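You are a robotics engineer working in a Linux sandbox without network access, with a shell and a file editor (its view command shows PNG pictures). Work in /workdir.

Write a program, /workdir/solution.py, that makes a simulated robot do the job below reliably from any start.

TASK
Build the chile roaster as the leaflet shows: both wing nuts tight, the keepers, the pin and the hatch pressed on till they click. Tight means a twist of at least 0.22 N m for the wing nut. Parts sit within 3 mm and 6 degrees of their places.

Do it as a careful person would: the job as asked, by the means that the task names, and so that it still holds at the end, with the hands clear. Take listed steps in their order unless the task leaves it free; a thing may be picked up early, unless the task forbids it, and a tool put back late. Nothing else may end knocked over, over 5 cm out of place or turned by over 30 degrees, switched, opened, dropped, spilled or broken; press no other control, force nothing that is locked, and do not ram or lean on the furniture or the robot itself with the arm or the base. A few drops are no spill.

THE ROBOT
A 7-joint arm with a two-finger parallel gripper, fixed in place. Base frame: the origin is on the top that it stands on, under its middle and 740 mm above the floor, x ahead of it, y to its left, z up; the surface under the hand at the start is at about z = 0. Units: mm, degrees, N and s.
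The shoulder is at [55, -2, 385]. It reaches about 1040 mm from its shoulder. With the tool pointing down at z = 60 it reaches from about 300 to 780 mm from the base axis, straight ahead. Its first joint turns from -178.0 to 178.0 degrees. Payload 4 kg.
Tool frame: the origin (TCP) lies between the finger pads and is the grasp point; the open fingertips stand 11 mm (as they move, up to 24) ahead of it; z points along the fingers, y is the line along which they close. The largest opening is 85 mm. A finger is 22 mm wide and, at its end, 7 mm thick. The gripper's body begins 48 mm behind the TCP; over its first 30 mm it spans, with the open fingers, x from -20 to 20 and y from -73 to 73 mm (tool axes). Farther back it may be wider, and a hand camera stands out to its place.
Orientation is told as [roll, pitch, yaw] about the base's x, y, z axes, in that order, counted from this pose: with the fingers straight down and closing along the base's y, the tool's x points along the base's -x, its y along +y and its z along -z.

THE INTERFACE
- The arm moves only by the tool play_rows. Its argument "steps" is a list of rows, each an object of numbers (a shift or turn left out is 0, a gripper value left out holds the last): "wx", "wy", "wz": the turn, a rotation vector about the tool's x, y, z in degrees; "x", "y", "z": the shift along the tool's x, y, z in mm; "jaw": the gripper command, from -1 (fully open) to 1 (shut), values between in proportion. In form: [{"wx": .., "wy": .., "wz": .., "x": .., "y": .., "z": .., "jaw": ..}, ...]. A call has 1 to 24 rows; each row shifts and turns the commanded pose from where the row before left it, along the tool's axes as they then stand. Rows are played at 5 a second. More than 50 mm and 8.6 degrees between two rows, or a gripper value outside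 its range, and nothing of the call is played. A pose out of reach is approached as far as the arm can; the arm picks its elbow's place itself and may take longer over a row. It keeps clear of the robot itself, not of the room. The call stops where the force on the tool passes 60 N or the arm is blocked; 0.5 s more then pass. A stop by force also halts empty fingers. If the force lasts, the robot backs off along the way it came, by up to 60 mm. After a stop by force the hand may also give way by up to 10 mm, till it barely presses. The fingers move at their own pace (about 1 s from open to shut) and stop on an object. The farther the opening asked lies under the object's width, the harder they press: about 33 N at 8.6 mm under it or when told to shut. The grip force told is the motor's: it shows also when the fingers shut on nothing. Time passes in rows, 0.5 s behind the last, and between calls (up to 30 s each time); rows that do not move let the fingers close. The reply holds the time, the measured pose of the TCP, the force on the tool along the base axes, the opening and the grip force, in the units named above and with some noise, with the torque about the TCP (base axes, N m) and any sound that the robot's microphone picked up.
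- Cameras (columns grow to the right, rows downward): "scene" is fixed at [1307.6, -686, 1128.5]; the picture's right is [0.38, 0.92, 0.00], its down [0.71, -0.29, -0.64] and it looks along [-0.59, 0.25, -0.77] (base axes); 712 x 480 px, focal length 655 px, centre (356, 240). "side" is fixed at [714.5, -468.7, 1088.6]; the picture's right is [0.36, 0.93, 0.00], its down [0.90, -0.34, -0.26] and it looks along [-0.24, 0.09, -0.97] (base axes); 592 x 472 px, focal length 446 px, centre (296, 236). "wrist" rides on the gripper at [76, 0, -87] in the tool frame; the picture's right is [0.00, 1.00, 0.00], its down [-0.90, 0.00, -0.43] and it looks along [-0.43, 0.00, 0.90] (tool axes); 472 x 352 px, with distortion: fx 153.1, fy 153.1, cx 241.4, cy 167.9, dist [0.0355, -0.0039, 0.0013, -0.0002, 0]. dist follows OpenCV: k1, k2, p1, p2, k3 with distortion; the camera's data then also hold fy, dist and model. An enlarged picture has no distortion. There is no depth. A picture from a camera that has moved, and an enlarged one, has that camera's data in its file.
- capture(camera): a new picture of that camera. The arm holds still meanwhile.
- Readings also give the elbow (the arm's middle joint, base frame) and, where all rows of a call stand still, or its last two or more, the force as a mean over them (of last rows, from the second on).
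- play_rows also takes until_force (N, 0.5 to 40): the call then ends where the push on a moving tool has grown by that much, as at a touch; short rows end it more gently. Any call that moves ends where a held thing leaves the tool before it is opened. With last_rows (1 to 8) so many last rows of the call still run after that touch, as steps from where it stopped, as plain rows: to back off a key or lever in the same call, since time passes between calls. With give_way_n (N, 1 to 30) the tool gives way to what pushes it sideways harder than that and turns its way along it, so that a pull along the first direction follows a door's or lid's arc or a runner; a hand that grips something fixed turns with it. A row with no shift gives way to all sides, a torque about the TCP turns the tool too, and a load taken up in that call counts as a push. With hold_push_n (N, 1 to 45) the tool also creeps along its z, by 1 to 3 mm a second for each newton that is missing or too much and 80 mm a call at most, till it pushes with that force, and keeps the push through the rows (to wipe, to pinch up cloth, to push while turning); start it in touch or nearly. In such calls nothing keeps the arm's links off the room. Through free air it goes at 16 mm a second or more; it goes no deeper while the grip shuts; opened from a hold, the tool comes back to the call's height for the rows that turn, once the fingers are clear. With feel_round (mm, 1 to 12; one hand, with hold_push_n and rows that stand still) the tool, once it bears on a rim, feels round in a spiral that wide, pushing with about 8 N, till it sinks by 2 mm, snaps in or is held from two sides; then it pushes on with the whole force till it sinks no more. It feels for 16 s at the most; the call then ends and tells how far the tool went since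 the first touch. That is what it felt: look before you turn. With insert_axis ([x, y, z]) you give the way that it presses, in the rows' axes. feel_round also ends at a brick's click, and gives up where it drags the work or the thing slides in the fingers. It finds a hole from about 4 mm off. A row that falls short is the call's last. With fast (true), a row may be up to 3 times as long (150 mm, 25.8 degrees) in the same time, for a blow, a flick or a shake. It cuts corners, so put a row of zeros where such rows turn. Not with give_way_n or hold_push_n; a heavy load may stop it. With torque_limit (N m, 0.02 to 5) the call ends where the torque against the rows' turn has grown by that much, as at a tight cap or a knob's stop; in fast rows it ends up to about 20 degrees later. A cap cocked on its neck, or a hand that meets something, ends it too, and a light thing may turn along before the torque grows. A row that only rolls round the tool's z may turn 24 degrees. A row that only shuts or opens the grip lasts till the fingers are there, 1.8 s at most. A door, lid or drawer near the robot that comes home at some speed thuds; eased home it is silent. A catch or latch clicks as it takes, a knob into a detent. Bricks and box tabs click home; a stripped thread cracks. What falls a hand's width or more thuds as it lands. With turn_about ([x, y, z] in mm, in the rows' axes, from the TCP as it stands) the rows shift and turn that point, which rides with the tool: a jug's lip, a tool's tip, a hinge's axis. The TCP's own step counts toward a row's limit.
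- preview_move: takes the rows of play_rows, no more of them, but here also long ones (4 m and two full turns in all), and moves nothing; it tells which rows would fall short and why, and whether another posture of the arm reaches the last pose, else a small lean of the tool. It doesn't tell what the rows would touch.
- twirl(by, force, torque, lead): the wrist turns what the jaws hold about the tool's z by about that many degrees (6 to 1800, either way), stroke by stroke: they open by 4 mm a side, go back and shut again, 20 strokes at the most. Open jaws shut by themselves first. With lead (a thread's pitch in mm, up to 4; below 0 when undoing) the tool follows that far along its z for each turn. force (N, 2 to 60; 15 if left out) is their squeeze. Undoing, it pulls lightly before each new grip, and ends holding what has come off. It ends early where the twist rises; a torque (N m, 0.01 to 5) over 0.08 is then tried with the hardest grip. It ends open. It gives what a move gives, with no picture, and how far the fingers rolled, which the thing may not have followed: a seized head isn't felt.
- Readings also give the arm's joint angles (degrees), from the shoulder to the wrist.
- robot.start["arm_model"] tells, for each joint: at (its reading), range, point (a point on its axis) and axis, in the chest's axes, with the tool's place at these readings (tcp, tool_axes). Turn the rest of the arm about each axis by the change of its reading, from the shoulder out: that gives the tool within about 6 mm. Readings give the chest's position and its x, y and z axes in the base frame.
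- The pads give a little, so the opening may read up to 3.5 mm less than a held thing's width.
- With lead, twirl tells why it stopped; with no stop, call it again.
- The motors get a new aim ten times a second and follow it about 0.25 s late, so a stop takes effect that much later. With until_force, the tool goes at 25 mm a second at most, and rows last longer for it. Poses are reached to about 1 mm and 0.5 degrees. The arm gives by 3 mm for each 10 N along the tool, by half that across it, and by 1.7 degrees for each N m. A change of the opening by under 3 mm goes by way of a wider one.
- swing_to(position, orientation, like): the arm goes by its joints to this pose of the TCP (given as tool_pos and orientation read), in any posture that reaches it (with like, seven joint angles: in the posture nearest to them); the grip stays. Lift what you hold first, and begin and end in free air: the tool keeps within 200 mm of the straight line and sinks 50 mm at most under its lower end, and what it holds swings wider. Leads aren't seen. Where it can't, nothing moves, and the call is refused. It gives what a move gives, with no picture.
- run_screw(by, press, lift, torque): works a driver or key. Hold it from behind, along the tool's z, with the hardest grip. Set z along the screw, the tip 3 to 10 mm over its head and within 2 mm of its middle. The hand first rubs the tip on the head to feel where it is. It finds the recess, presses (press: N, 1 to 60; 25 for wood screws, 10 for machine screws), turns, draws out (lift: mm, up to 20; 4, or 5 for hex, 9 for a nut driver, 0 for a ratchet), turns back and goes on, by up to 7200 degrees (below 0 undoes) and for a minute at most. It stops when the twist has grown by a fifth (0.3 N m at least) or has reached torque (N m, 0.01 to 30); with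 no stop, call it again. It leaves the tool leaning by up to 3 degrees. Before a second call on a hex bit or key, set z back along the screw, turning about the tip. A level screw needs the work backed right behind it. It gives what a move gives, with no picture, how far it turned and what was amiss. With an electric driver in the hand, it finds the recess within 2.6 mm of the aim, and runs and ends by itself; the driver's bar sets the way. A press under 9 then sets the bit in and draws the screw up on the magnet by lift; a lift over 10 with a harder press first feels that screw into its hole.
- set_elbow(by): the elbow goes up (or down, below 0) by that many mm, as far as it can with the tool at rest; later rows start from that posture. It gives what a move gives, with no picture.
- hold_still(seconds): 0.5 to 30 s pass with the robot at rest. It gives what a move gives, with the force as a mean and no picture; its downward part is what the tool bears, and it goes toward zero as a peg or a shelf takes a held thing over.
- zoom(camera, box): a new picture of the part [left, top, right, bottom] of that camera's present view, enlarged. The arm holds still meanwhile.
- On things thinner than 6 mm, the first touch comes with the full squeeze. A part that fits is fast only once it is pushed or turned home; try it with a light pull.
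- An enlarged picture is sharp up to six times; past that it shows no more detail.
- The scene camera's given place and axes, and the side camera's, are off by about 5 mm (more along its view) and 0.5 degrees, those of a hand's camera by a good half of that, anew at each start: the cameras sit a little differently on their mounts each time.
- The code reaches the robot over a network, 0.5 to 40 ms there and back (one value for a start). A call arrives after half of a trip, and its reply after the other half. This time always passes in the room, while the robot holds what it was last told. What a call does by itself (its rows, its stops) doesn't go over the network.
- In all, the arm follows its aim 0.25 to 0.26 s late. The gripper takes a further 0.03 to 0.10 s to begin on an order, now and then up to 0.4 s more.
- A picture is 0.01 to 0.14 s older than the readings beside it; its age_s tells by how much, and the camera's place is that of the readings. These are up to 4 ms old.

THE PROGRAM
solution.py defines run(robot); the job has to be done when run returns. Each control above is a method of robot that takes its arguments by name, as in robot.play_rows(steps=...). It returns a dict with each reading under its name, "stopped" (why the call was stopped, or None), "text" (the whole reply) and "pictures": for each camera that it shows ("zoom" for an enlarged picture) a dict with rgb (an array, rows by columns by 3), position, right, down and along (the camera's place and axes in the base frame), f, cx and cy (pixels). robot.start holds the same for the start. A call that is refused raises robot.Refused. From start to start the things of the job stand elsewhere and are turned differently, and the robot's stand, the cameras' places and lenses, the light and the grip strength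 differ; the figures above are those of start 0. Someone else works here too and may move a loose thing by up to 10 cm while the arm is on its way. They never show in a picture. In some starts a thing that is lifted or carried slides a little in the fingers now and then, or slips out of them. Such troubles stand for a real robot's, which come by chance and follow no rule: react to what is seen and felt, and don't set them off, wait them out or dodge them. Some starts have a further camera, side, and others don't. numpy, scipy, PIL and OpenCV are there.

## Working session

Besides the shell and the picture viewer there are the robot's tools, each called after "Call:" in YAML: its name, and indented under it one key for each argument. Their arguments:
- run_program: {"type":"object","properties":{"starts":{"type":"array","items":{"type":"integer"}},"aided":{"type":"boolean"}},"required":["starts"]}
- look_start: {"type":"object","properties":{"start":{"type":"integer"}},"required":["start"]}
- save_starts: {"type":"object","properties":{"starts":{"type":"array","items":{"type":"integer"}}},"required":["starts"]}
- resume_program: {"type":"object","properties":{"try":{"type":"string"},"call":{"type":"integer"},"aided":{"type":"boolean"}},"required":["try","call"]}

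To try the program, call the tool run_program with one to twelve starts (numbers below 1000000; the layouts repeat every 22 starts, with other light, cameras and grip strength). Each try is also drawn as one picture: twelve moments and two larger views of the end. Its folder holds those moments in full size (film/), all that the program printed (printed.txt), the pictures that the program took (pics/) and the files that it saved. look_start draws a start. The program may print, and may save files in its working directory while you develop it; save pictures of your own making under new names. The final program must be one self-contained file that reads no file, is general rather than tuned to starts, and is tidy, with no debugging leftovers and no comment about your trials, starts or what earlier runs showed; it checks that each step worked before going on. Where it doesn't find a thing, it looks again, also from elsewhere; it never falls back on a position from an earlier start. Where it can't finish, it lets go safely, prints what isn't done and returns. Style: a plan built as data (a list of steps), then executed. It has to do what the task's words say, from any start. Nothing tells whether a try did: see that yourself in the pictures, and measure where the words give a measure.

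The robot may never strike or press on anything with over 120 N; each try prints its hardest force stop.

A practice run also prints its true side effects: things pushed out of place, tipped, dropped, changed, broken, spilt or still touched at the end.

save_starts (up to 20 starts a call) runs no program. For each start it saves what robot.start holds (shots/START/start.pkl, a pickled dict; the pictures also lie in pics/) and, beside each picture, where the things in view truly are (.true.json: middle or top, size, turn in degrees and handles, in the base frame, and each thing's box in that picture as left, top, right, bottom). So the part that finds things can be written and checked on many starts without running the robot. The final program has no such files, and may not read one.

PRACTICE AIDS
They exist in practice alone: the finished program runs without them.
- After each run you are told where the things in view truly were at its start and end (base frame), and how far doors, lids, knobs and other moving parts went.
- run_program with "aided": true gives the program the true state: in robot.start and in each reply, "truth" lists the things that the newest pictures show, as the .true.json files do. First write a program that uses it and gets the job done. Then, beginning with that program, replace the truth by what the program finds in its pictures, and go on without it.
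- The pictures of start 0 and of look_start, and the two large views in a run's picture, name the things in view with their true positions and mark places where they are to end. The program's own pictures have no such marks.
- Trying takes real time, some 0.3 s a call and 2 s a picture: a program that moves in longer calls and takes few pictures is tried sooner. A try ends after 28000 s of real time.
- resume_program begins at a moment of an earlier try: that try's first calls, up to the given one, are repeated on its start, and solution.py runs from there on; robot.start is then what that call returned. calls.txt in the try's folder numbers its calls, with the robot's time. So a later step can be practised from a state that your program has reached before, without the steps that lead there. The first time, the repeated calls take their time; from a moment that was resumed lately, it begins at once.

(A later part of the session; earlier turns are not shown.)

```bash
cd /workdir; cat src/i_nut.py src/j_plan.py; cat dev/hooks.py dev/core.py
```

```text
# ----------------------------------------------------------------------------
# Wing nuts. The upright leaves no room to twirl the hand, so the nut goes down
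# by short strokes, each with the hold that suits the way its wings stand.
# ----------------------------------------------------------------------------

PITCH, THREAD = 1.0, 6.0
SEAT = shift(0, 0, FOOT_TOP - PLATE_TOP)     # of a nut on its upright
SNUG, FIRM, TIGHT = 0.13, 0.27, 0.31         # N m
HUB_LAG = 23.0               # the wings trail a hold on the hub by this angle
LIFT = 21.0


@dataclass(eq=False)
class Hold:
    """pose: the tool in the nut's frame. gain: how far the nut turns beyond the hand. bears: the twist that it can give."""
    pose: np.ndarray
    opening: float
    cost: float
    gain: float
    bears: float
    press: float = 0.0

    def at(self, angle):
        """The tool over the seat. The weak hold on one wing leans out as it nears the upright."""
        lean = 0 if self.bears > SNUG else np.clip(abs(angle) - 52, 0, 42)
        return turn(Z, angle) @ turn_about((14, 0, 17.5), Y, lean) @ self.pose


def make_holds():
    """Holds on one wing, pressing on both wings, on hub and wing, and across the wings so that shutting turns the nut."""
    holds = []
    for side in (0, 180):
        def tips(lag, out, up, lean, width):
            return turn(Z, -lag) @ shift(out, 0, up) @ turn(Y, lean) @ turn(Z, side) @ DOWN @ shift(0, 0, -tip_reach(width))

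        holds.append(Hold(tips(0, 19.8, 11, 0, 3), 13, 0, 0, SNUG))
        holds.append(Hold(tips(0, 10, 12.9, 0, 3), 13, 8, -16, TIGHT, press=10))
        for lean, out, up in ((0, 8, 3), (8, 8, 3.7), (15, 8, 4.8), (22, 7, 6), (30, 5, 7.4)):
            holds.append(Hold(tips(15, out, up, lean, 14), 24, lean / 3, -10, TIGHT if lean > 10 else FIRM))
        for lean, (lag, opening) in itertools.product((0, 8, 15, 22), ((86, 43), (77, 43), (66, 42), (54, 39), (40, 33))):
            gain = (lag - HUB_LAG) * (lag < 80)
            holds.append(Hold(tips(lag, 0, 4.5 + lean / 10, lean, 14), opening, lean / 2 + max(0, lag - 66), gain, FIRM))
    return holds


HOLDS = make_holds()


class NutJob:
    """Runs down and tightens one nut. failures counts the strokes of each hold that left it short of tight."""

    def __init__(self, fitter, nut):
        self.cell, self.arm, self.eyes, self.nut = fitter.cell, fitter.arm, fitter.eyes, nut
        self.roll_at, self.failures = functools.cache(self.roll_at), collections.Counter()

    @property
    def seat(self):
        return self.nut.host.pose @ SEAT

    def height(self, pose):
        return np.clip((inverse(self.seat) @ pose)[2, 3], 0, THREAD + 1)

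    def angle(self, pose):
        """How far this pose is turned about the stud."""
        pose = inverse(self.seat) @ pose
        return np.degrees(np.arctan2(-pose[0, 1], pose[1, 1]))

    def look(self):
        """Finds the build and the way the wings stand; returns whether the nut was seen."""
        eyes, nut, bodies = self.eyes, self.nut, []
        views = [eyes.zoom("wrist", apply(self.seat, box((-30, 22), (-36, 36), (0, 25))), 0)]
        eyes.refit_build(views)
        for extra in range(0, 180, 15):
            bodies.append(Body(nut.shape, nut.pose @ turn(Z, extra), (0.1, 0.1, 10, 0.25, 0.25, 1)))
            fit(bodies[-1:], views, self.cell.scenery(nut), reach=3)
            if bodies[-1].support > 0.85:
                break
        body = max(bodies, key=lambda body: body.support)
        trace("nut", [body], views, [nut.pose])
        if body.support > 0.6:
            nut.pose = self.seat @ shift(0, 0, self.height(blend(nut.pose, body.pose, 0.25))) @ turn(Z, self.angle(body.pose))
        return body.support > 0.6

    def find_nut(self):
        self.eyes.come_to_see(self.nut)
        if not self.look() and not any(self.eyes.go_and_see(self.nut, distance) and self.look() for distance in (190, 260)):
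            self.cell.things.remove(self.nut)
            raise Setback("the nut isn't seen on its stud")

    def roll_at(self, hold, angle):
        """The hand's roll with this hold on the nut at this angle; None if there is no room."""
        tool = self.seat @ hold.at(angle)
        opened = hand_at(hold.opening)
        if self.cell.can_reach(tool) and self.cell.can_reach(shift(0, 0, LIFT + THREAD) @ tool):
            if self.cell.room([(opened, tool), (opened, shift(0, 0, LIFT) @ tool)], 1.5, [self.nut]) >= 1.5:
                return roll(posture(tool))
        return None

    def best_stroke(self, snug):
        """The hold that turns the nut farthest, or a snug one hardest, with the angles where its stroke starts and ends."""
        options = []
        for hold, start in itertools.product(HOLDS, wrap(self.angle(self.nut.pose) + np.array([0, 180]))):
            end = first = 4 * int(np.ceil(start / 4 - 0.35))
            if (hold.bears == SNUG if snug else hold.press) or self.roll_at(hold, first) is None:
                continue
            while self.roll_at(hold, end - 4) is not None and abs(self.roll_at(hold, end - 4) - self.roll_at(hold, end)) < 60:
                end -= 4
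            if start - end > 5:
                worth = start - end + hold.gain
                if snug:
                    worth = min(start - end + min(0, hold.gain), 35) + 18 * (hold.bears == TIGHT) - 12 * self.failures[hold]
                detour = abs(self.roll_at(hold, first) - roll(self.arm.joints)) / (40 if snug else 12)
                options.append((worth - hold.cost - detour, hold, start, end))
        if not options:
            raise Setback("there is no room to turn the nut")
        return max(options, key=lambda option: option[0])[1:]

    def twist(self):
        return (self.arm.torque + cross(self.arm.pose[:3, 3] - self.seat[:3, 3], self.arm.force) / 1000)[2]

    def wrench(self, hold, path, angle, end):
        """Turns a snug nut on in small steps while the hold lasts; returns the angle reached and the twist there."""
        arm, twists = self.arm, [SNUG] * 3
        while (hold.press or arm.width > 11) and angle - 3 >= end and np.mean(twists[-3:]) < TIGHT:
            angle -= 3
            arm.follow([path(angle)], rest=2)
            twists.append(self.twist())
            note("  ", angle, twists[-1], arm.width, arm.force)
        for _ in range(4):
            arm.follow([arm.aim])
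            twists.append(self.twist())
        return angle, np.mean(twists[-5:])

    def stroke(self, hold, start, end):
        """Turns the nut until it is tight or the stroke ends; returns the twist that it took, if it is snug."""
        arm, nut = self.arm, self.nut
        level = self.seat @ shift(0, 0, self.height(nut.pose))

        def path(angle, up=-hold.press):
            return shift(0, 0, up) @ level @ hold.at(angle)

        def arc(first, last, stride, *up):
            return thinned([path(angle, *up) for angle in np.linspace(first, last, 90)], stride)

        if abs(arm.width - hold.opening) > 3:
            arm.open(hold.opening)
        self.cell.travel(path(start, LIFT), rest=1)
        angle, twist = start, 0.0
        if arm.line(path(start, 0), 5, until_force=6):
            widths = [*np.arange(hold.opening - 5, 6, -5), 0, 0]
            shutting = [path(start - 0.2 * i, 0) for i in range(1, len(widths) + 1)]
            pressing = [path(start - 0.2 * len(widths), -depth) for depth in np.arange(2, hold.press + 1, 2)]
            arm.follow(shutting + pressing + arc(start - 0.2 * len(widths), end, 8.2), widths=widths, torque_limit=SNUG)
            angle = start - 120 + wrap(self.angle(arm.pose) - self.angle(path(start)) + 120)
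            note("stroke", HOLDS.index(hold), start, end, "to", angle, "w", arm.width, arm.force, "q3", arm.joints[2], arm.stopped and arm.stopped[:50])
            if "torque" in (arm.stopped or ""):
                angle, twist = self.wrench(hold, path, angle, end) if hold.bears > SNUG else (angle, SNUG)
                note("twist", twist)
            turned = start - angle + hold.gain * np.clip((36 - arm.width) / 21, 0, 1) ** 0.5
            nut.pose = level @ shift(0, 0, -turned / 360 * PITCH) @ turn(Z, start - turned)
            self.total += turned
            if hold.press:
                arm.line(path(angle + 6, 0), 3)
            arm.open(min(hold.opening, arm.width + 10))
        else:
            note("landed", arm.force)
        square = start - ((self.angle(path(start)) + 90) % 180 - 90)
        back = np.clip(square if hold.bears > SNUG else 0, angle, start)
        arm.follow([path(angle, LIFT / 2), path(angle, LIFT), path(angle, LIFT), *arc(angle, back, 16, LIFT)], fast=True)
        return twist

    def run(self):
        snug, seen, self.total = False, False, 0
        for _ in range(70):
            if snug or not seen:
                self.find_nut()
                note("nut at", self.angle(self.nut.pose), self.height(self.nut.pose), "total", self.total)
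            hold, start, end = self.best_stroke(snug)
            twist = self.stroke(hold, start, end)
            if twist >= FIRM:
                return
            self.failures[hold] += snug
            snug, seen = twist > 0.6 * SNUG, hold.bears == SNUG
        raise Setback("the nut doesn't get tight")


# ----------------------------------------------------------------------------
# The plan, in the leaflet's order. Left and right are as the leaflet shows them.
# ----------------------------------------------------------------------------


@dataclass(eq=False)
class TakeStock:
    name: str

    def do(self, fitter):
        fitter.survey.begin()
        fitter.parts[self.name] = fitter.cell.one("base")


@dataclass(eq=False)
class Fit:
    """Puts a part at its place in the host's frame, going in by stroke. twins: turns about its z that fit alike."""
    name: str
    kind: str
    host: str
    place: np.ndarray
    stroke: float
    twins: tuple = (0,)
    along: np.ndarray = field(default_factory=lambda: -Z)
    click: bool = False
    slides: bool = False

    def do(self, fitter):
        fitter.mount(self)


@dataclass(eq=False)
class Tighten:
    name: str
    nut: str

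    def do(self, fitter):
        nut = fitter.parts.pop(self.nut)
        try:
            NutJob(fitter, nut).run()
        finally:
            if nut in fitter.cell.things:
                fitter.parts[self.nut] = nut
        fitter.parts[self.name] = nut


@dataclass(eq=False)
class Level:
    name: str

    def do(self, fitter):
        fitter.level(fitter.parts["drum"], fitter.parts["hatch"])
        fitter.parts[self.name] = fitter.parts["drum"]


@dataclass(eq=False)
class Secure:
    """Presses these parts again for as long as fewer clicks than theirs have held."""
    name: str
    clicked: tuple

    def do(self, fitter):
        def loosened():
            return len(fitter.arm.sounds) - 2 * fitter.arm.sounds.count("pop") < len(self.clicked)

        for name in self.clicked:
            if loosened() or VARIANT[1]:
                fitter.press_again(fitter.parts[name])
        if loosened():
            raise Setback("a part that came loose doesn't click again")
        fitter.parts[self.name] = None


ON_FOOT = SEAT @ shift(0, 0, THREAD) @ turn(Z, 10)
ON_FORK = shift(FORK_X - STUD_X, 0, KEEPER_Z - PLATE_TOP)
PLAN = [
    TakeStock("base"),
    Fit("left upright", "upright", "base", turn(Z, 180) @ shift(STUD_X, 0, PLATE_TOP), 18),
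    Fit("right upright", "upright", "base", shift(STUD_X, 0, PLATE_TOP), 18),
    Fit("left wing nut", "nut", "left upright", ON_FOOT, 8, (0, 180)),
    Tighten("tightening the left wing nut", "left wing nut"),
    Fit("right wing nut", "nut", "right upright", ON_FOOT, 8, (0, 180)),
    Tighten("tightening the right wing nut", "right wing nut"),
    Fit("flame spreader", "spreader", "base", shift(0, 0, PLATE_TOP), 12, (0, 180)),
    Fit("drum", "drum", "base", shift(0, 0, AXLE_Z), 25),
    Fit("left keeper", "keeper", "left upright", ON_FORK, 12, (0, 180), click=True),
    Fit("right keeper", "keeper", "right upright", ON_FORK, 12, (0, 180), click=True),
    Fit("crank", "crank", "drum", shift(HUB_X, 0, 0), 35, along=-X, slides=True),
    Fit("linch pin", "pin", "drum", shift(HOLE_X, 0, -9.9), 15, range(0, 360, 30), click=True),
    Fit("hatch", "hatch", "drum", shift(0, 0, 38.9), 8, (0, 180), click=True),
    Level("turning the hatch uppermost"),
    Secure("making sure of the clicks", ("left keeper", "right keeper", "linch pin", "hatch")),
]


def run(robot):
    fitter, setbacks, troubled = begin(robot), collections.Counter(), False
    while todo := [step for step in PLAN if step.name not in fitter.parts]:
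        step = todo[0]
        if setbacks[step.name] >= 8 or sum(setbacks.values()) >= 30:
            break
        try:
            if troubled and fitter.parts:
                fitter.recover()
            save(fitter, step.name)
            step.do(fitter)
            troubled = False
        except Exception as trouble:
            note_trace(trouble)
            print(f"{step.name}: {trouble}")
            note("SETBACK", step.name, trouble)
            setbacks[step.name] += 1
            troubled = True
    for _ in range(3 * bool(fitter.parts)):
            fitter.empty_hand()
            break
    print("Not done: " + ", ".join(step.name for step in todo) if todo else "The roaster is built.")
import json,re
_N=[0]; _F=[None]; LOG=[sys.stdout]
def note(*a):
    f=_F[0]; t=f.arm.reply['time'] if f else 0
    if t>LIMIT[0] and LOG[0] is not sys.stdout: LIMIT[0]=1e9; raise SystemExit('time')
    def r(x):
        if isinstance(x,(float,np.floating)): return f'{x:.2f}'.rstrip('0').rstrip('.')
        if isinstance(x,np.ndarray): return '['+' '.join(r(float(v)) for v in x.ravel())+']'
        if isinstance(x,(tuple,list)): return '('+' '.join(r(v) for v in x)+')'
        return str(x)[:110]
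    print(f'{t:.0f}',*[r(x) for x in a],flush=True,file=LOG[0])
def trace(tag,bodies,views,before,n=""):
    _N[0]+=1
    if _F[0] is None: return
    for b,p in list(zip(bodies,before))[:1]:
        note(f'fit{_N[0]}',tag,'d',b.axes.T@(apply(b.pose,b.shape.middle)-apply(p,b.shape.middle)),'r',b.axes.T@rotvec(b.pose@inverse(p)),'sup',b.support,b.samples,n if n!=1 else '')
    ims=[overlay(v,[p for b in bodies for p in b.parts]) for v in views]
    if ims: mont(ims,f'fit{_N[0]:03d}.jpg',len(ims),(472,352),False)
KIND={'roaster base':'base','roaster upright':'upright','flame spreader':'spreader','mesh drum':'drum','crank':'crank','wing nut':'nut','axle keeper':'keeper','drum hatch':'hatch','linch pin':'pin','crank holder':'holder','chile roaster leaflet':'leaflet'}
def true_things(T):
    out=[]
    for t in T:
        k=KIND[t['name']]; c=np.array(t['centre'],float); R=turn(Z,t['yaw']); sh=SHAPES[k]
        if k=='leaflet': P=placed(R,(c[0],c[1],0))@shift(0,-96,0)
        elif k=='pin' and t['tilt']>170: P=placed(R@turn(X,180),(c[0],c[1],37.2))
        elif k=='pin' and t['tilt']>20: P=shift(c)@R@turn(X,t['tilt'])@shift(0,0,-18.6)
        elif k=='crank' and t['tilt']>20: P=shift(c)@R@turn(X,t['tilt'])@shift(-sh.middle)
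        elif k=='crank': P=shift(c)@R@shift(-sh.middle)
        else: P=placed(R,(c[0],c[1],0))@shift(-sh.middle[0],0,-sh.low[2] if k!='base' else 0)
        out.append(Thing(k,P))
    return out
def seed(f,robot):
    """things from the saved truth of the layout whose base is nearest"""
    from truth import truth
    tp=np.array(robot.start['tool_pos'])
    s=min(range(20),key=lambda s:norm(np.array(pickle.load(open(f'/workdir/shots/{s}/start.pkl','rb'))['tool_pos'])-tp))
    T=truth(s)
    if not any('leaflet' in t['name'] for t in T): T+= [LEAF[s]] if s in LEAF else []
    f.cell.things+=true_things(T); f.layout=s
    b=f.cell.one('base'); b.host=f.cell.one("stand")
    if f.cell.every('leaflet') and f.cell.one('leaflet').pose[:3,0]@b.pose[:3,0]<0: b.pose=b.pose@turn(Z,180)
    f.parts['base']=b; f.cell.table=ConvexHull(np.vstack([t.middle[:2] for t in f.cell.things])).equations
    note('layout',s,sorted(t.kind for t in f.cell.things))
LEAF={}; LIMIT=[1850]; VARIANT=[0,0]
def save(f,tag):
    c=f.cell; ix=lambda t:None if t is None or t not in c.things else c.things.index(t)
    if c.held or not f.parts: return
    pickle.dump(dict(things=[(t.kind,t.pose,ix(t.host)) for t in c.things],fix={k:x.fix for k,x in f.eyes.cameras.items()},start=f.first,aim=f.arm.aim,tag=tag,
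        pos=f.arm.reply['tool_pos'],table=c.table,sounds=f.arm.sounds,parts={k:ix(t) for k,t in f.parts.items()}),open(f"ck_{f.arm.reply['time']:.1f}.pkl",'wb'))
    note('CHECKPOINT',tag,f.arm.reply['time'],'cpu',round(time.process_time()),'rss',resource.getrusage(resource.RUSAGE_SELF).ru_maxrss//1024)
def restore(f,d):
    T=f.cell.things=[Thing(k,p) for k,p,_ in d['things']]
    for t,(_,_,h) in zip(T,d['things']): t.host=None if h is None else T[h]
    for k,x in d['fix'].items(): f.eyes.cameras[k].fix=x
    f.parts={k:T[i] for k,i in d['parts'].items()}; f.cell.table=d['table']; f.first=d['start']; f.tag=d['tag']; f.arm.sounds=list(d.get('sounds',[]))
def begin(robot):
    st=robot.start; LOG[0]=open('log.txt','w')
    if st['time']==0:
        VARIANT[:]=[int(st['tool_pos'][0]*10)%2,1]; note('VARIANT',VARIANT[0]); f=Fitter(robot); _F[0]=f; f.first=st; f.tag=None; return f
    c=[pickle.load(open(p,'rb')) for p in sorted(glob.glob(f"/workdir/runs/*/ck_*.pkl")) if abs(float(p.split('ck_')[1][:-4])-st['time'])<8]
    d=min(c[::-1],key=lambda d:round(norm(np.array(d['pos'])-st['tool_pos'])))
    robot.start=d['start']; f=Fitter(robot); _F[0]=f; f.arm.take(st,d['aim']); restore(f,d)
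    note('RESUMED',d['tag']); return f
DBG=[]
def keep_views(views):
    mont([overlay(v,_F[0].cell.scenery()[1:]) for v in views],'survey.jpg',2,(1000,700),False)
    names={id(c):n for n,c in _F[0].eyes.cameras.items()}
    pickle.dump([dict(name=names[id(v.camera)],rgb=cv2.imencode('.png',v.rgb)[1],given=v.given,f=v.f,centre=v.centre,fix=v.camera.fix,blockers=[p for s,p in v.blockers]) for v in views],open('views.pkl','wb'))

import traceback
def note_trace(e):
    if not isinstance(e,Setback): traceback.print_exc(file=LOG[0]); print('BUG',repr(e)[:200])
import os; os.environ['OMP_NUM_THREADS']='1'; os.environ['OPENBLAS_NUM_THREADS']='1'
import resource,glob,pickle,sys,time
sys.path.insert(0,'/workdir/dev')
for _f in sorted(glob.glob('/workdir/src/*.py')): exec(compile(open(_f).read(),_f,'exec'))
exec(open('/workdir/dev/viz.py').read())
np.set_printoptions(precision=1,suppress=True,linewidth=170)
exec(open('/workdir/dev/hooks.py').read())
```

```bash
cd /workdir; cat src/f_search.py src/g_survey.py
```

```text
# ----------------------------------------------------------------------------
# Finding a part anywhere: many guesses, judged by colours and edges, then fitted.
# ----------------------------------------------------------------------------

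ON_TABLE = (0.3, 0.3, 8, 6, 6, 0.2)
ANYHOW = (8, 8, 8, 6, 6, 6)
LOOKALIKES = {"drum": (X, 60), "keeper": (Y, 90)}
EDGE_SAMPLES = 48
BEARINGS = np.array([apply(turn(Z, 137.5 * i), (np.sqrt(1 - z * z), 0, z)) for i, z in enumerate(np.linspace(-0.99, 0.99, 120))])

# Brightness, redness and yellowness against the table, and how much they vary.
PAINTS = {
    "dark": ((0.33, -0.02, -0.05), (0.2, 0.14, 0.2)), "red": ((0.55, 0.85, 0.05), (0.4, 0.35, 0.25)),
    "gold": ((0.7, 0.18, 0.7), (0.5, 0.16, 0.33)), "wood": ((0.72, 0.23, 0.27), (0.4, 0.12, 0.15)),
    "steel": ((0.9, -0.02, -0.07), (0.55, 0.1, 0.15)), "mesh": ((0.7, -0.01, -0.03), (0.5, 0.1, 0.15)),
    "tan": ((0.8, 0.04, 0.0), (0.4, 0.09, 0.12)), "paper": ((0.8, 0.0, 0.0), (0.6, 0.2, 0.2)),
}


def tints(rgb):
    return np.dstack([rgb.mean(2), np.log(rgb[..., 0] / rgb[..., 1]), np.log(rgb[..., 1] / rgb[..., 2])])


@functools.cache
def sketches(shape):
    """What is seen of a shape from each bearing: points on edges and faces, the edges' directions, the faces' paints."""
    (P, D, *_, fine), (S, N, materials) = shape.edges, shape.skin
    names, paint, count = np.unique(materials, return_inverse=True, return_counts=True)
    points, directions, paints = [], [], []
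    for bearing in BEARINGS:
        eye = shape.middle + 700 * bearing
        i, rim = shape.facing(eye)
        i = evenly(np.repeat(i, (1 + rim[i]) * ~fine[i]), 150)
        i = evenly(i[~shape.hides(P[i], eye)], EDGE_SAMPLES)
        share = np.cumsum(np.maximum(0, N @ bearing) / np.sqrt(count[paint]))
        j = np.searchsorted(share, np.linspace(0.005, 0.995, 80) * share[-1])
        j = evenly(j[~shape.hides(S[j], eye)], 16)
        points.append(np.vstack([P[i], S[j]]).T), directions.append(D[i].T), paints.append(paint[j])
    return np.float32(points), np.float32(directions), np.array(paints), names


class Clues:
    """The colours and edges of one view, at grain mm to the pixel, without what the scenery explains."""

    def __init__(self, view, scenery, grain=1.2):
        self.view, self.painted = view, {}
        depth = view.project(view.lift(view.size / 2, 0))[1]
        self.scale = min(1.0, depth / view.f / grain)
        self.per_mm = self.scale * view.f / depth
        self.rgb = cv2.resize(view.rgb, None, fx=self.scale, fy=self.scale, interpolation=cv2.INTER_AREA)
        rgb = self.rgb[::4, ::4].astype(np.float32) + 8
        light, red, yellow = tints(rgb).transpose(2, 0, 1)
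        pale = (np.abs(red - 0.04) < 0.12) & (np.abs(yellow - 0.08) < 0.17) | (light == light.max())
        self.white = np.median(rgb[pale & (light >= np.median(light[pale]))], 0)
        image = cv2.GaussianBlur(np.sqrt(self.rgb.astype(np.float32) + 12), (0, 0), 0.7)
        gx, gy = (cv2.Sobel(image, -1, *order) / 8 for order in ((1, 0), (0, 1)))
        self.slopes = cv2.merge([part.sum(2) for part in (gx * gx + gy * gy, gy * gy - gx * gx, -2 * gx * gy)])
        self.free = np.pad(np.ones(np.subtract(self.rgb.shape[:2], 2), np.uint8), 1)
        for shape, pose in view.blockers:
            self.hide(shape, pose, wholly=True)
        for shape, pose in scenery:
            self.hide(shape, pose)

    def paint(self, material):
        """How well each pixel's colour suits this material, from 0 to 255."""
        if material not in self.painted:
            mean, spread = np.float32(PAINTS[material])
            rgb = cv2.GaussianBlur(self.rgb, (0, 0), 0.7).astype(np.float32) + 8
            miss = norm((tints(rgb / self.white) - mean) / spread) / 1.2
            self.painted[material] = (255 / (1 + np.square(miss * miss * miss))).astype(np.uint8)
        return self.painted[material]

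    def pixels(self, points):
        return np.clip((self.view.project(points)[0] + 0.5) * self.scale - 0.5, -2e4, 2e4).round().astype(np.int32)

    def hide(self, shape, pose, wholly=False):
        """Takes a known thing out of the search: its outlines, and what has its colour within them."""
        for material, corners in [*shape.pieces, *((None, line) for line, _ in shape.marks)]:
            points = apply(pose, corners)
            if self.view.project(points)[1].max() > 1:
                hull = cv2.convexHull(self.pixels(points))
                if wholly or material == "paper":
                    cv2.fillConvexPoly(self.free, hull, 0)
                elif material:
                    self.free[cv2.fillConvexPoly(np.zeros_like(self.free), hull, 255) & cv2.erode(self.paint(material), None) > 40] = 0
                cv2.polylines(self.free, [hull], True, 0, int(4 * self.per_mm) + 1)

    def prepare(self, shape):
        """Works out the maps by which guesses at this shape are judged: edge directions, compact blobs and paints."""
        blur, slopes = float(np.clip(shape.radius / 25, 1.0, 4.0) * self.per_mm), self.slopes * self.free[..., None]
        size, mix, diagonal = cv2.split(cv2.GaussianBlur(slopes, (0, 0), blur))
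        self.slant = (mix + 1j * diagonal) * self.free / (size + 0.08 / blur)
        window = int(1.5 * shape.radius * self.per_mm) + 1
        size, mix, diagonal = cv2.split(cv2.blur(slopes, (window, window)))
        self.compact = np.clip((size - np.hypot(mix, diagonal)) / (size + 1 / window) / 0.3, 0, 1)
        self.shape, self.paints = shape, np.array([self.paint(name) * self.free for name in sketches(shape)[3]])

    def seeds(self, material, count, rng):
        """Random pixels of this colour in blobs that no known thing explains."""
        weight = np.cumsum(self.free * self.compact ** 3 * self.paint(material), dtype=float)
        rows, columns = np.unravel_index(np.searchsorted(weight, rng.random(count) * weight[-1]), self.free.shape)
        return (np.c_[columns, rows] + 0.5) / self.scale - 0.5

    def judge(self, poses):
        """For each pose: how its edges agree and how much they count, then the same for its colours."""
        view, (points, directions, paints, _) = self.view, sketches(self.shape)
        to_camera = inverse(view.pose) @ poses
        eye = -np.einsum("hji,hj->hi", to_camera[:, :3, :3], to_camera[:, :3, 3])
        k = ((eye - self.shape.middle) @ BEARINGS.T).argmax(1)
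        (cx, cy), f = (view.centre + 0.5) * self.scale, view.f * self.scale
        lens = np.float32([[f, 0, cx], [0, f, cy], [0, 0, 1]] @ to_camera[:, :3])
        u, v, depth = (lens[..., :3] @ points[k] + lens[..., 3:]).transpose(1, 0, 2)
        u, v = u / np.maximum(depth, 1), v / np.maximum(depth, 1)
        rows, columns = self.free.shape
        at = np.clip(v, 0, rows - 1).astype(np.int32) * columns + np.clip(u, 0, columns - 1).astype(np.int32)
        du, dv, dw = (lens[..., :3] @ directions[k]).transpose(1, 0, 2)
        n, free = EDGE_SAMPLES, self.free.take(at)
        du, dv, seen = du - u[:, :n] * dw, dv - v[:, :n] * dw, self.slant.take(at[:, :n])
        slant = np.array([du * du - dv * dv, 2 * du * dv]) / (du * du + dv * dv + 1e-6)
        slant -= 0.7 * slant.mean(2, keepdims=True)
        edges = seen.real * slant[0] + seen.imag * slant[1]
        colours = self.paints.take(at[:, n:] + paints[k] * rows * columns) * self.compact.take(at[:, n:])
        return np.array([edges.mean(1), 0.1 + 0.9 * free[:, :n].mean(1), colours.mean(1) / 255, 0.1 + 0.9 * free[:, n:].mean(1)])


def likeness(clues, poses):
    """How much the views look as if the shape stood at each pose."""
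    sums = np.hstack([sum(clue.judge(part) for clue in clues) for part in np.array_split(poses, len(poses) // 1000 + 1)])
    return np.maximum(0, sums[0] / sums[1]) * sums[2] / sums[3]


def moves(turns, shifts):
    T = np.tile(ORIGIN, (len(turns), 1, 1))
    T[:, :3, :3], T[:, :3, 3] = Rotation.from_rotvec(turns, degrees=True).as_matrix(), shifts
    return T


def guesses(kind, clues, rng, count=13000):
    """Resting poses, on the table or on something, that put a point of the part on a pixel of its colour."""
    rests = np.array(FIRM_RESTS[kind][:1] + FIRM_RESTS[kind] + OTHER_RESTS[kind])
    P, _, materials = SHAPES[kind].skin
    key = min(set(materials), key=list(PAINTS).index)
    poses, n = [], count * min(3, len(rests)) // len(clues)
    for clue in clues:
        heights = 125 * rng.random((n, 1)) ** 2 * (rng.random((n, 1)) < 0.2 * (kind in GRIPS))
        T = moves(rng.uniform(-180, 180, (n, 1)) * Z, heights * Z) @ rests[rng.integers(len(rests), size=n)]
        points = np.einsum("nij,nj->ni", T[:, :3, :3], rng.choice(P[materials == key], n)) + T[:, :3, 3]
        T[:, :3, 3] += clue.view.lift(clue.seeds(key, n, rng), points[:, 2:]) - points
        poses.append(T)
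    return np.concatenate(poses)


def climb(shape, clues, poses, rng, may_tip):
    """Improves the most promising of the poses; returns the best few, and whether each has left its rest."""
    def floors(poses):
        return (poses[:, 2, :3] @ shape.corners.T).min(1) + poses[:, 2, 3]

    poses = poses[np.argsort(-likeness(clues, poses))[:1500]]
    cells = np.c_[poses[:, :3, 3] / (0.4 * shape.radius), poses[:, :3, :3].reshape(-1, 9) / 0.6].round()
    poses = np.tile(poses[np.sort(np.unique(cells, axis=0, return_index=True)[1])[:60]], (2, 1, 1))
    loose = may_tip & ((np.arange(len(poses)) < len(poses) / 2) | (floors(poses) > 0.5))
    for size, keep in ((1, 80), (0.7, 50), (0.5, 36), (0.4, 30), (0.3, 24), (0.2, 24), (0.12, 24)):
        children = 2400 // len(poses)
        free = np.repeat(loose, children)
        noise = size * rng.normal(size=(len(free), 6)) * np.where(free[:, None], 0.7, (0, 0, 1, 1, 1, 0))
        noise[::children] = 0
        parents = np.repeat(poses, children, 0)
        middles = parents[:, :3, :3] @ shape.middle + parents[:, :3, 3]
        parents[:, :3, 3] -= middles
        trials = moves(noise[:, :3] * np.clip(600 / shape.radius, 3, 14), middles + noise[:, 3:] * (3 + shape.radius / 20)) @ parents
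        trials[:, 2, 3] -= np.minimum(0, floors(trials)) * free
        scores = likeness(clues, trials).reshape(len(poses), children) * np.where(loose, 0.85, 1)[:, None]
        best = np.argsort(-scores.max(1))[:keep]
        poses, loose = trials[best * children + scores[best].argmax(1)], loose[best]
    return poses, loose


def right_way_up(kind, body, views, scenery):
    """Of the turns of a part that look much alike, the one that fits best; upright wins a close call."""
    axis, step = LOOKALIKES.get(kind, (Z, 360))
    poses = [body.pose @ turn_about(body.shape.middle, axis, angle) for angle in range(step, 360, step)]
    bodies = [Body(body.shape, shift(0, 0, lowest(body.parts) - lowest([(body.shape, pose)])) @ pose, body.doubt) for pose in poses]
    for other in bodies:
        fit([other], views, scenery, reach=2)
    return max([body, *bodies], key=lambda body: body.support + 0.04 * (body.pose[2, 2] > 0.9)).pose


def locate(kind, clues, scenery, allowed, poses=None):
    """How sure the best fit of a part of this kind among the allowed places is, and its pose."""
    shape, rng, views = SHAPES[kind], np.random.default_rng(0), [clue.view for clue in clues]
    for clue in clues:
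        clue.prepare(shape)
    poses = guesses(kind, clues, rng) if poses is None else poses
    poses = poses[allowed(poses[:, :3, :3] @ shape.middle + poses[:, :3, 3])]
    tried, found = [], []
    for pose, loose in zip(*climb(shape, clues, poses, rng, kind in GRIPS)) if len(poses) else ():
        alike = [was for other, was in tried if shape.distance(apply(inverse(other) @ pose, shape.cloud)).max() < 3]
        if len(tried) < 7 and loose not in alike and all(gap(shape, pose, *other, 0) > -2.5 for other in scenery if kind in GRIPS):
            tried.append((pose, loose))
            body = Body(shape, pose, ANYHOW if loose else ON_TABLE)
            fit([body], views, scenery, reach=3 + shape.radius / 25)
            look = likeness(clues, body.pose[None])[0]
            DBG.append((kind, loose, body.support, body.samples, look, body.pose))
            found.append((body.support * look ** 0.25 * (0.9 if loose else 1), body))
    score, body = max(found, key=lambda option: option[0], default=(0.0, None))
    return score, body and right_way_up(kind, body, views, scenery)


# ----------------------------------------------------------------------------
# Taking stock of the table: at the start, and whenever something is amiss.
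# ----------------------------------------------------------------------------

STOCK = ["base", "leaflet", "drum", "holder", "upright", "upright", "spreader", "hatch", "crank", "keeper", "keeper", "pin", "nut", "nut"]
MAYBE, LIKELY, SURE = 0.3, 0.45, 0.62
LOOKOUTS = [[(-320, 0), (0, 0), (320, 0)], [(470, 60), (160, -130), (-160, -130), (-470, 60)], [(-300, 130), (0, 130), (300, 130)]]


class Survey:
    def __init__(self, eyes):
        self.eyes, self.cell, self.arm = eyes, eyes.cell, eyes.arm

    def missing(self):
        return [kind for i, kind in enumerate(STOCK) if STOCK[:i].count(kind) >= len(self.cell.every(kind))]

    def spot(self, kind, clues, scenery):
        """How sure it is that the clues show a thing of this kind, and its pose."""
        cell, poses, rng = self.cell, None, np.random.default_rng(0)
        around = cell.one("base").pose if cell.every("base") else shift(450, 0, 0) @ turn(Z, 90)
        if kind == "leaflet":
            sides = around @ moves(rng.choice([0, 180], (8000, 1)) * Z, 0)
            poses = sides @ moves(rng.uniform(-35, 35, (8000, 1)) * Z, rng.uniform((-220, 110, 0), (220, 420, 0), (8000, 3)))
        bounds = (750, 480) if kind == "base" else (640, 520 if kind == "leaflet" else 400)
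        score, pose = locate(kind, clues, scenery, lambda points: (np.abs(apply(inverse(around), points)[:, :2]) < bounds).all(1), poses)
        note("spot", kind, score, pose is not None and apply(pose, SHAPES[kind].middle), pose is not None and pose[2, :3])
        return score, pose

    def look_closer(self, thing, score):
        """Finds a doubtful thing anew in close pictures; returns how sure it is then."""
        if not any(self.eyes.go_and_see(thing, distance, ALL_CLEAR) for distance in (270, 330, 400)):
            return score
        scenery = self.cell.scenery(thing)
        clues = [Clues(view, scenery, 0.7) for view in self.eyes.close_ups(thing, 85)]
        near, pose = locate(thing.kind, clues, scenery, lambda points: norm(points - thing.middle) < 30 + thing.shape.radius / 2)
        note("closer", thing.kind, near, pose is not None and apply(pose, thing.shape.middle), pose is not None and pose[2, :3])
        if near > LIKELY:
            thing.pose = pose
        return (score + 2 * near) / 3

    def add(self, kind, clues, doubtful=False):
        """Adds a thing of this kind that the clues show plainly or, if doubtful, that a closer look bears out."""
        cell, masks, found = self.cell, [clue.free.copy() for clue in clues], False
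        for _ in range(3 if doubtful else 1):
            score, pose = self.spot(kind, clues, cell.scenery())
            if score < MAYBE:
                break
            thing = Thing(kind, pose, cell.one("stand") if kind == "base" else None)
            cell.things.append(thing)
            if doubtful:
                found = self.look_closer(thing, score) > LIKELY
            else:
                found = score > (LIKELY if kind in ("base", "leaflet") else SURE) and thing.lies_flat
            if found:
                break
            cell.things.remove(thing)
            for clue in clues:
                clue.hide(thing.shape, pose, wholly=True)
        for clue, mask in zip(clues, masks):
            clue.free = mask
            if found:
                clue.hide(thing.shape, thing.pose)
        return found

    def first_look(self):
        """Finds the base and the leaflet well enough for the arm to move; returns the fixed cameras' views."""
        cell, arm = self.cell, self.arm
        for height in (350, 450, 550):
            arm.move(placed(arm.pose, (*arm.pose[:2, 3], max(arm.pose[2, 3], height))), rest=2)
            views = [self.eyes.panorama(name) for name in self.eyes.fixed]
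            for view in views if height == 350 else [*views, self.eyes.panorama("wrist")]:
                clues = [Clues(view, cell.scenery())]
                if all(self.add(kind, clues) for kind in self.missing() if kind in ("base", "leaflet")):
                    return views
        raise Setback(f"the {self.missing()[0]} isn't found")

    def calibrate(self):
        """Corrects the hand's camera, and places the base, by views of it from several sides."""
        eyes, base, views = self.eyes, self.cell.one("base"), []
        for spin in np.array([110, 0, -110]) * (1 if self.arm.joints[6] < 0 else -1):
            if any(eyes.go_and_see(base, distance, ALL_CLEAR, [spin * share]) for share in (1, 0.7) for distance in (290, 360)):
                views.append(eyes.zoom("wrist", base.corners, 25))
        body = Body(base.shape, base.pose, (0.02, 0.02, 3, 15, 15, 0.05))
        fit([body], views, self.cell.scenery(base), reach=30)
        fit([body], views, self.cell.scenery(base), [eyes.cameras["wrist"]], 10)
        trace("calibrate", [body], views, [base.pose])
        if len(views) < 2 or body.support < SEEN:
            raise Setback("the hand's camera doesn't see the base")
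        base.pose = body.pose

    def align(self, views, kinds, reach):
        """Corrects the fixed cameras by the things of these kinds."""
        things = [thing for kind in kinds for thing in self.cell.every(kind) if thing.lies_flat]
        bodies = [Body(thing.shape, thing.pose, (0.01,) * 6 if thing.host else (0.02, 0.02, 2, 4, 4, 0.05)) for thing in things]
        fit(bodies, views, self.cell.scenery(*things), [self.eyes.cameras[name] for name in self.eyes.fixed], reach)
        trace("align", bodies, views, [thing.pose for thing in things])
        for thing, body in zip(things, bodies):
            thing.pose = body.pose

    def look_down_on(self, places, distance=420):
        """The hand's views of these places on the table."""
        patches = [Thing("spreader", placed(self.cell.one("base").pose, (*place[:2], 125))) for place in places]
        return [self.eyes.panorama("wrist") for patch in patches if self.eyes.go_and_see(patch, distance - 125, ALL_CLEAR + 30)]

    def tour(self, lookouts):
        places = apply(self.cell.one("base").pose, prism(lookouts, 2, [0]))
        return self.look_down_on(min(places, places[::-1], key=lambda order: norm(order[0] - self.arm.pose[:3, 3])))

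    def search(self, views, kinds=STOCK, rounds=(False, True)):
        clues = [Clues(view, self.cell.scenery()) for view in views] if self.missing() else []
        for doubtful in rounds:
            for kind in self.missing():
                if kind in kinds:
                    self.add(kind, clues, doubtful)

    def search_on(self):
        """Looks again from other places for as long as something is missing."""
        for lookouts in LOOKOUTS[::-1]:
            if self.missing():
                self.search(self.tour(lookouts) + [self.eyes.panorama(name) for name in self.eyes.fixed])

    def begin(self):
        cell = self.cell
        cell.things = cell.every("stand")
        views = self.first_look()
        self.calibrate()
        self.align(views, ["base"], 30)
        views += self.tour(LOOKOUTS[0])
        base, leaflet = cell.one("base"), cell.one("leaflet")
        score, pose = self.spot("leaflet", [Clues(view, cell.scenery(leaflet)) for view in views], cell.scenery(leaflet))
        leaflet.pose = pose if score > LIKELY else leaflet.pose
        if leaflet.pose[:3, 0] @ base.pose[:3, 0] < 0:
            base.pose = base.pose @ turn(Z, 180)
        large = ["base", "drum", "holder", "upright", "spreader", "hatch"]
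        self.search(views, large, [False])
        self.align(views, large, 6)
        self.search(views)
        self.search_on()
        cell.note_table()
        keep_views(views)

    def recheck(self, place):
        """Checks the build and the loose things against new views round this place, and finds what has moved."""
        cell, eyes, base = self.cell, self.eyes, self.cell.one("base")
        views = self.look_down_on([place], 330) + [eyes.panorama(name) for name in eyes.fixed]
        if not eyes.refit_build(views):
            loose = cell.scenery(*(thing for thing in cell.things if thing.host))
            score, pose = self.spot("base", [Clues(view, loose) for view in views], loose)
            if score > MAYBE:
                cell.move(base, pose if pose[:3, 0] @ base.pose[:3, 0] > 0 else pose @ turn(Z, 180))
                eyes.refit_build(views)
        for thing in [thing for thing in cell.things if thing.kind not in ("stand", "base", "leaflet") and thing.lies_flat]:
            body = eyes.refit(thing, views, (0.01,) * 6, reach=2)
            if body.samples > 40 and body.support < SEEN:
                cell.things.remove(thing)
        self.search(views)
        self.search_on()
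```

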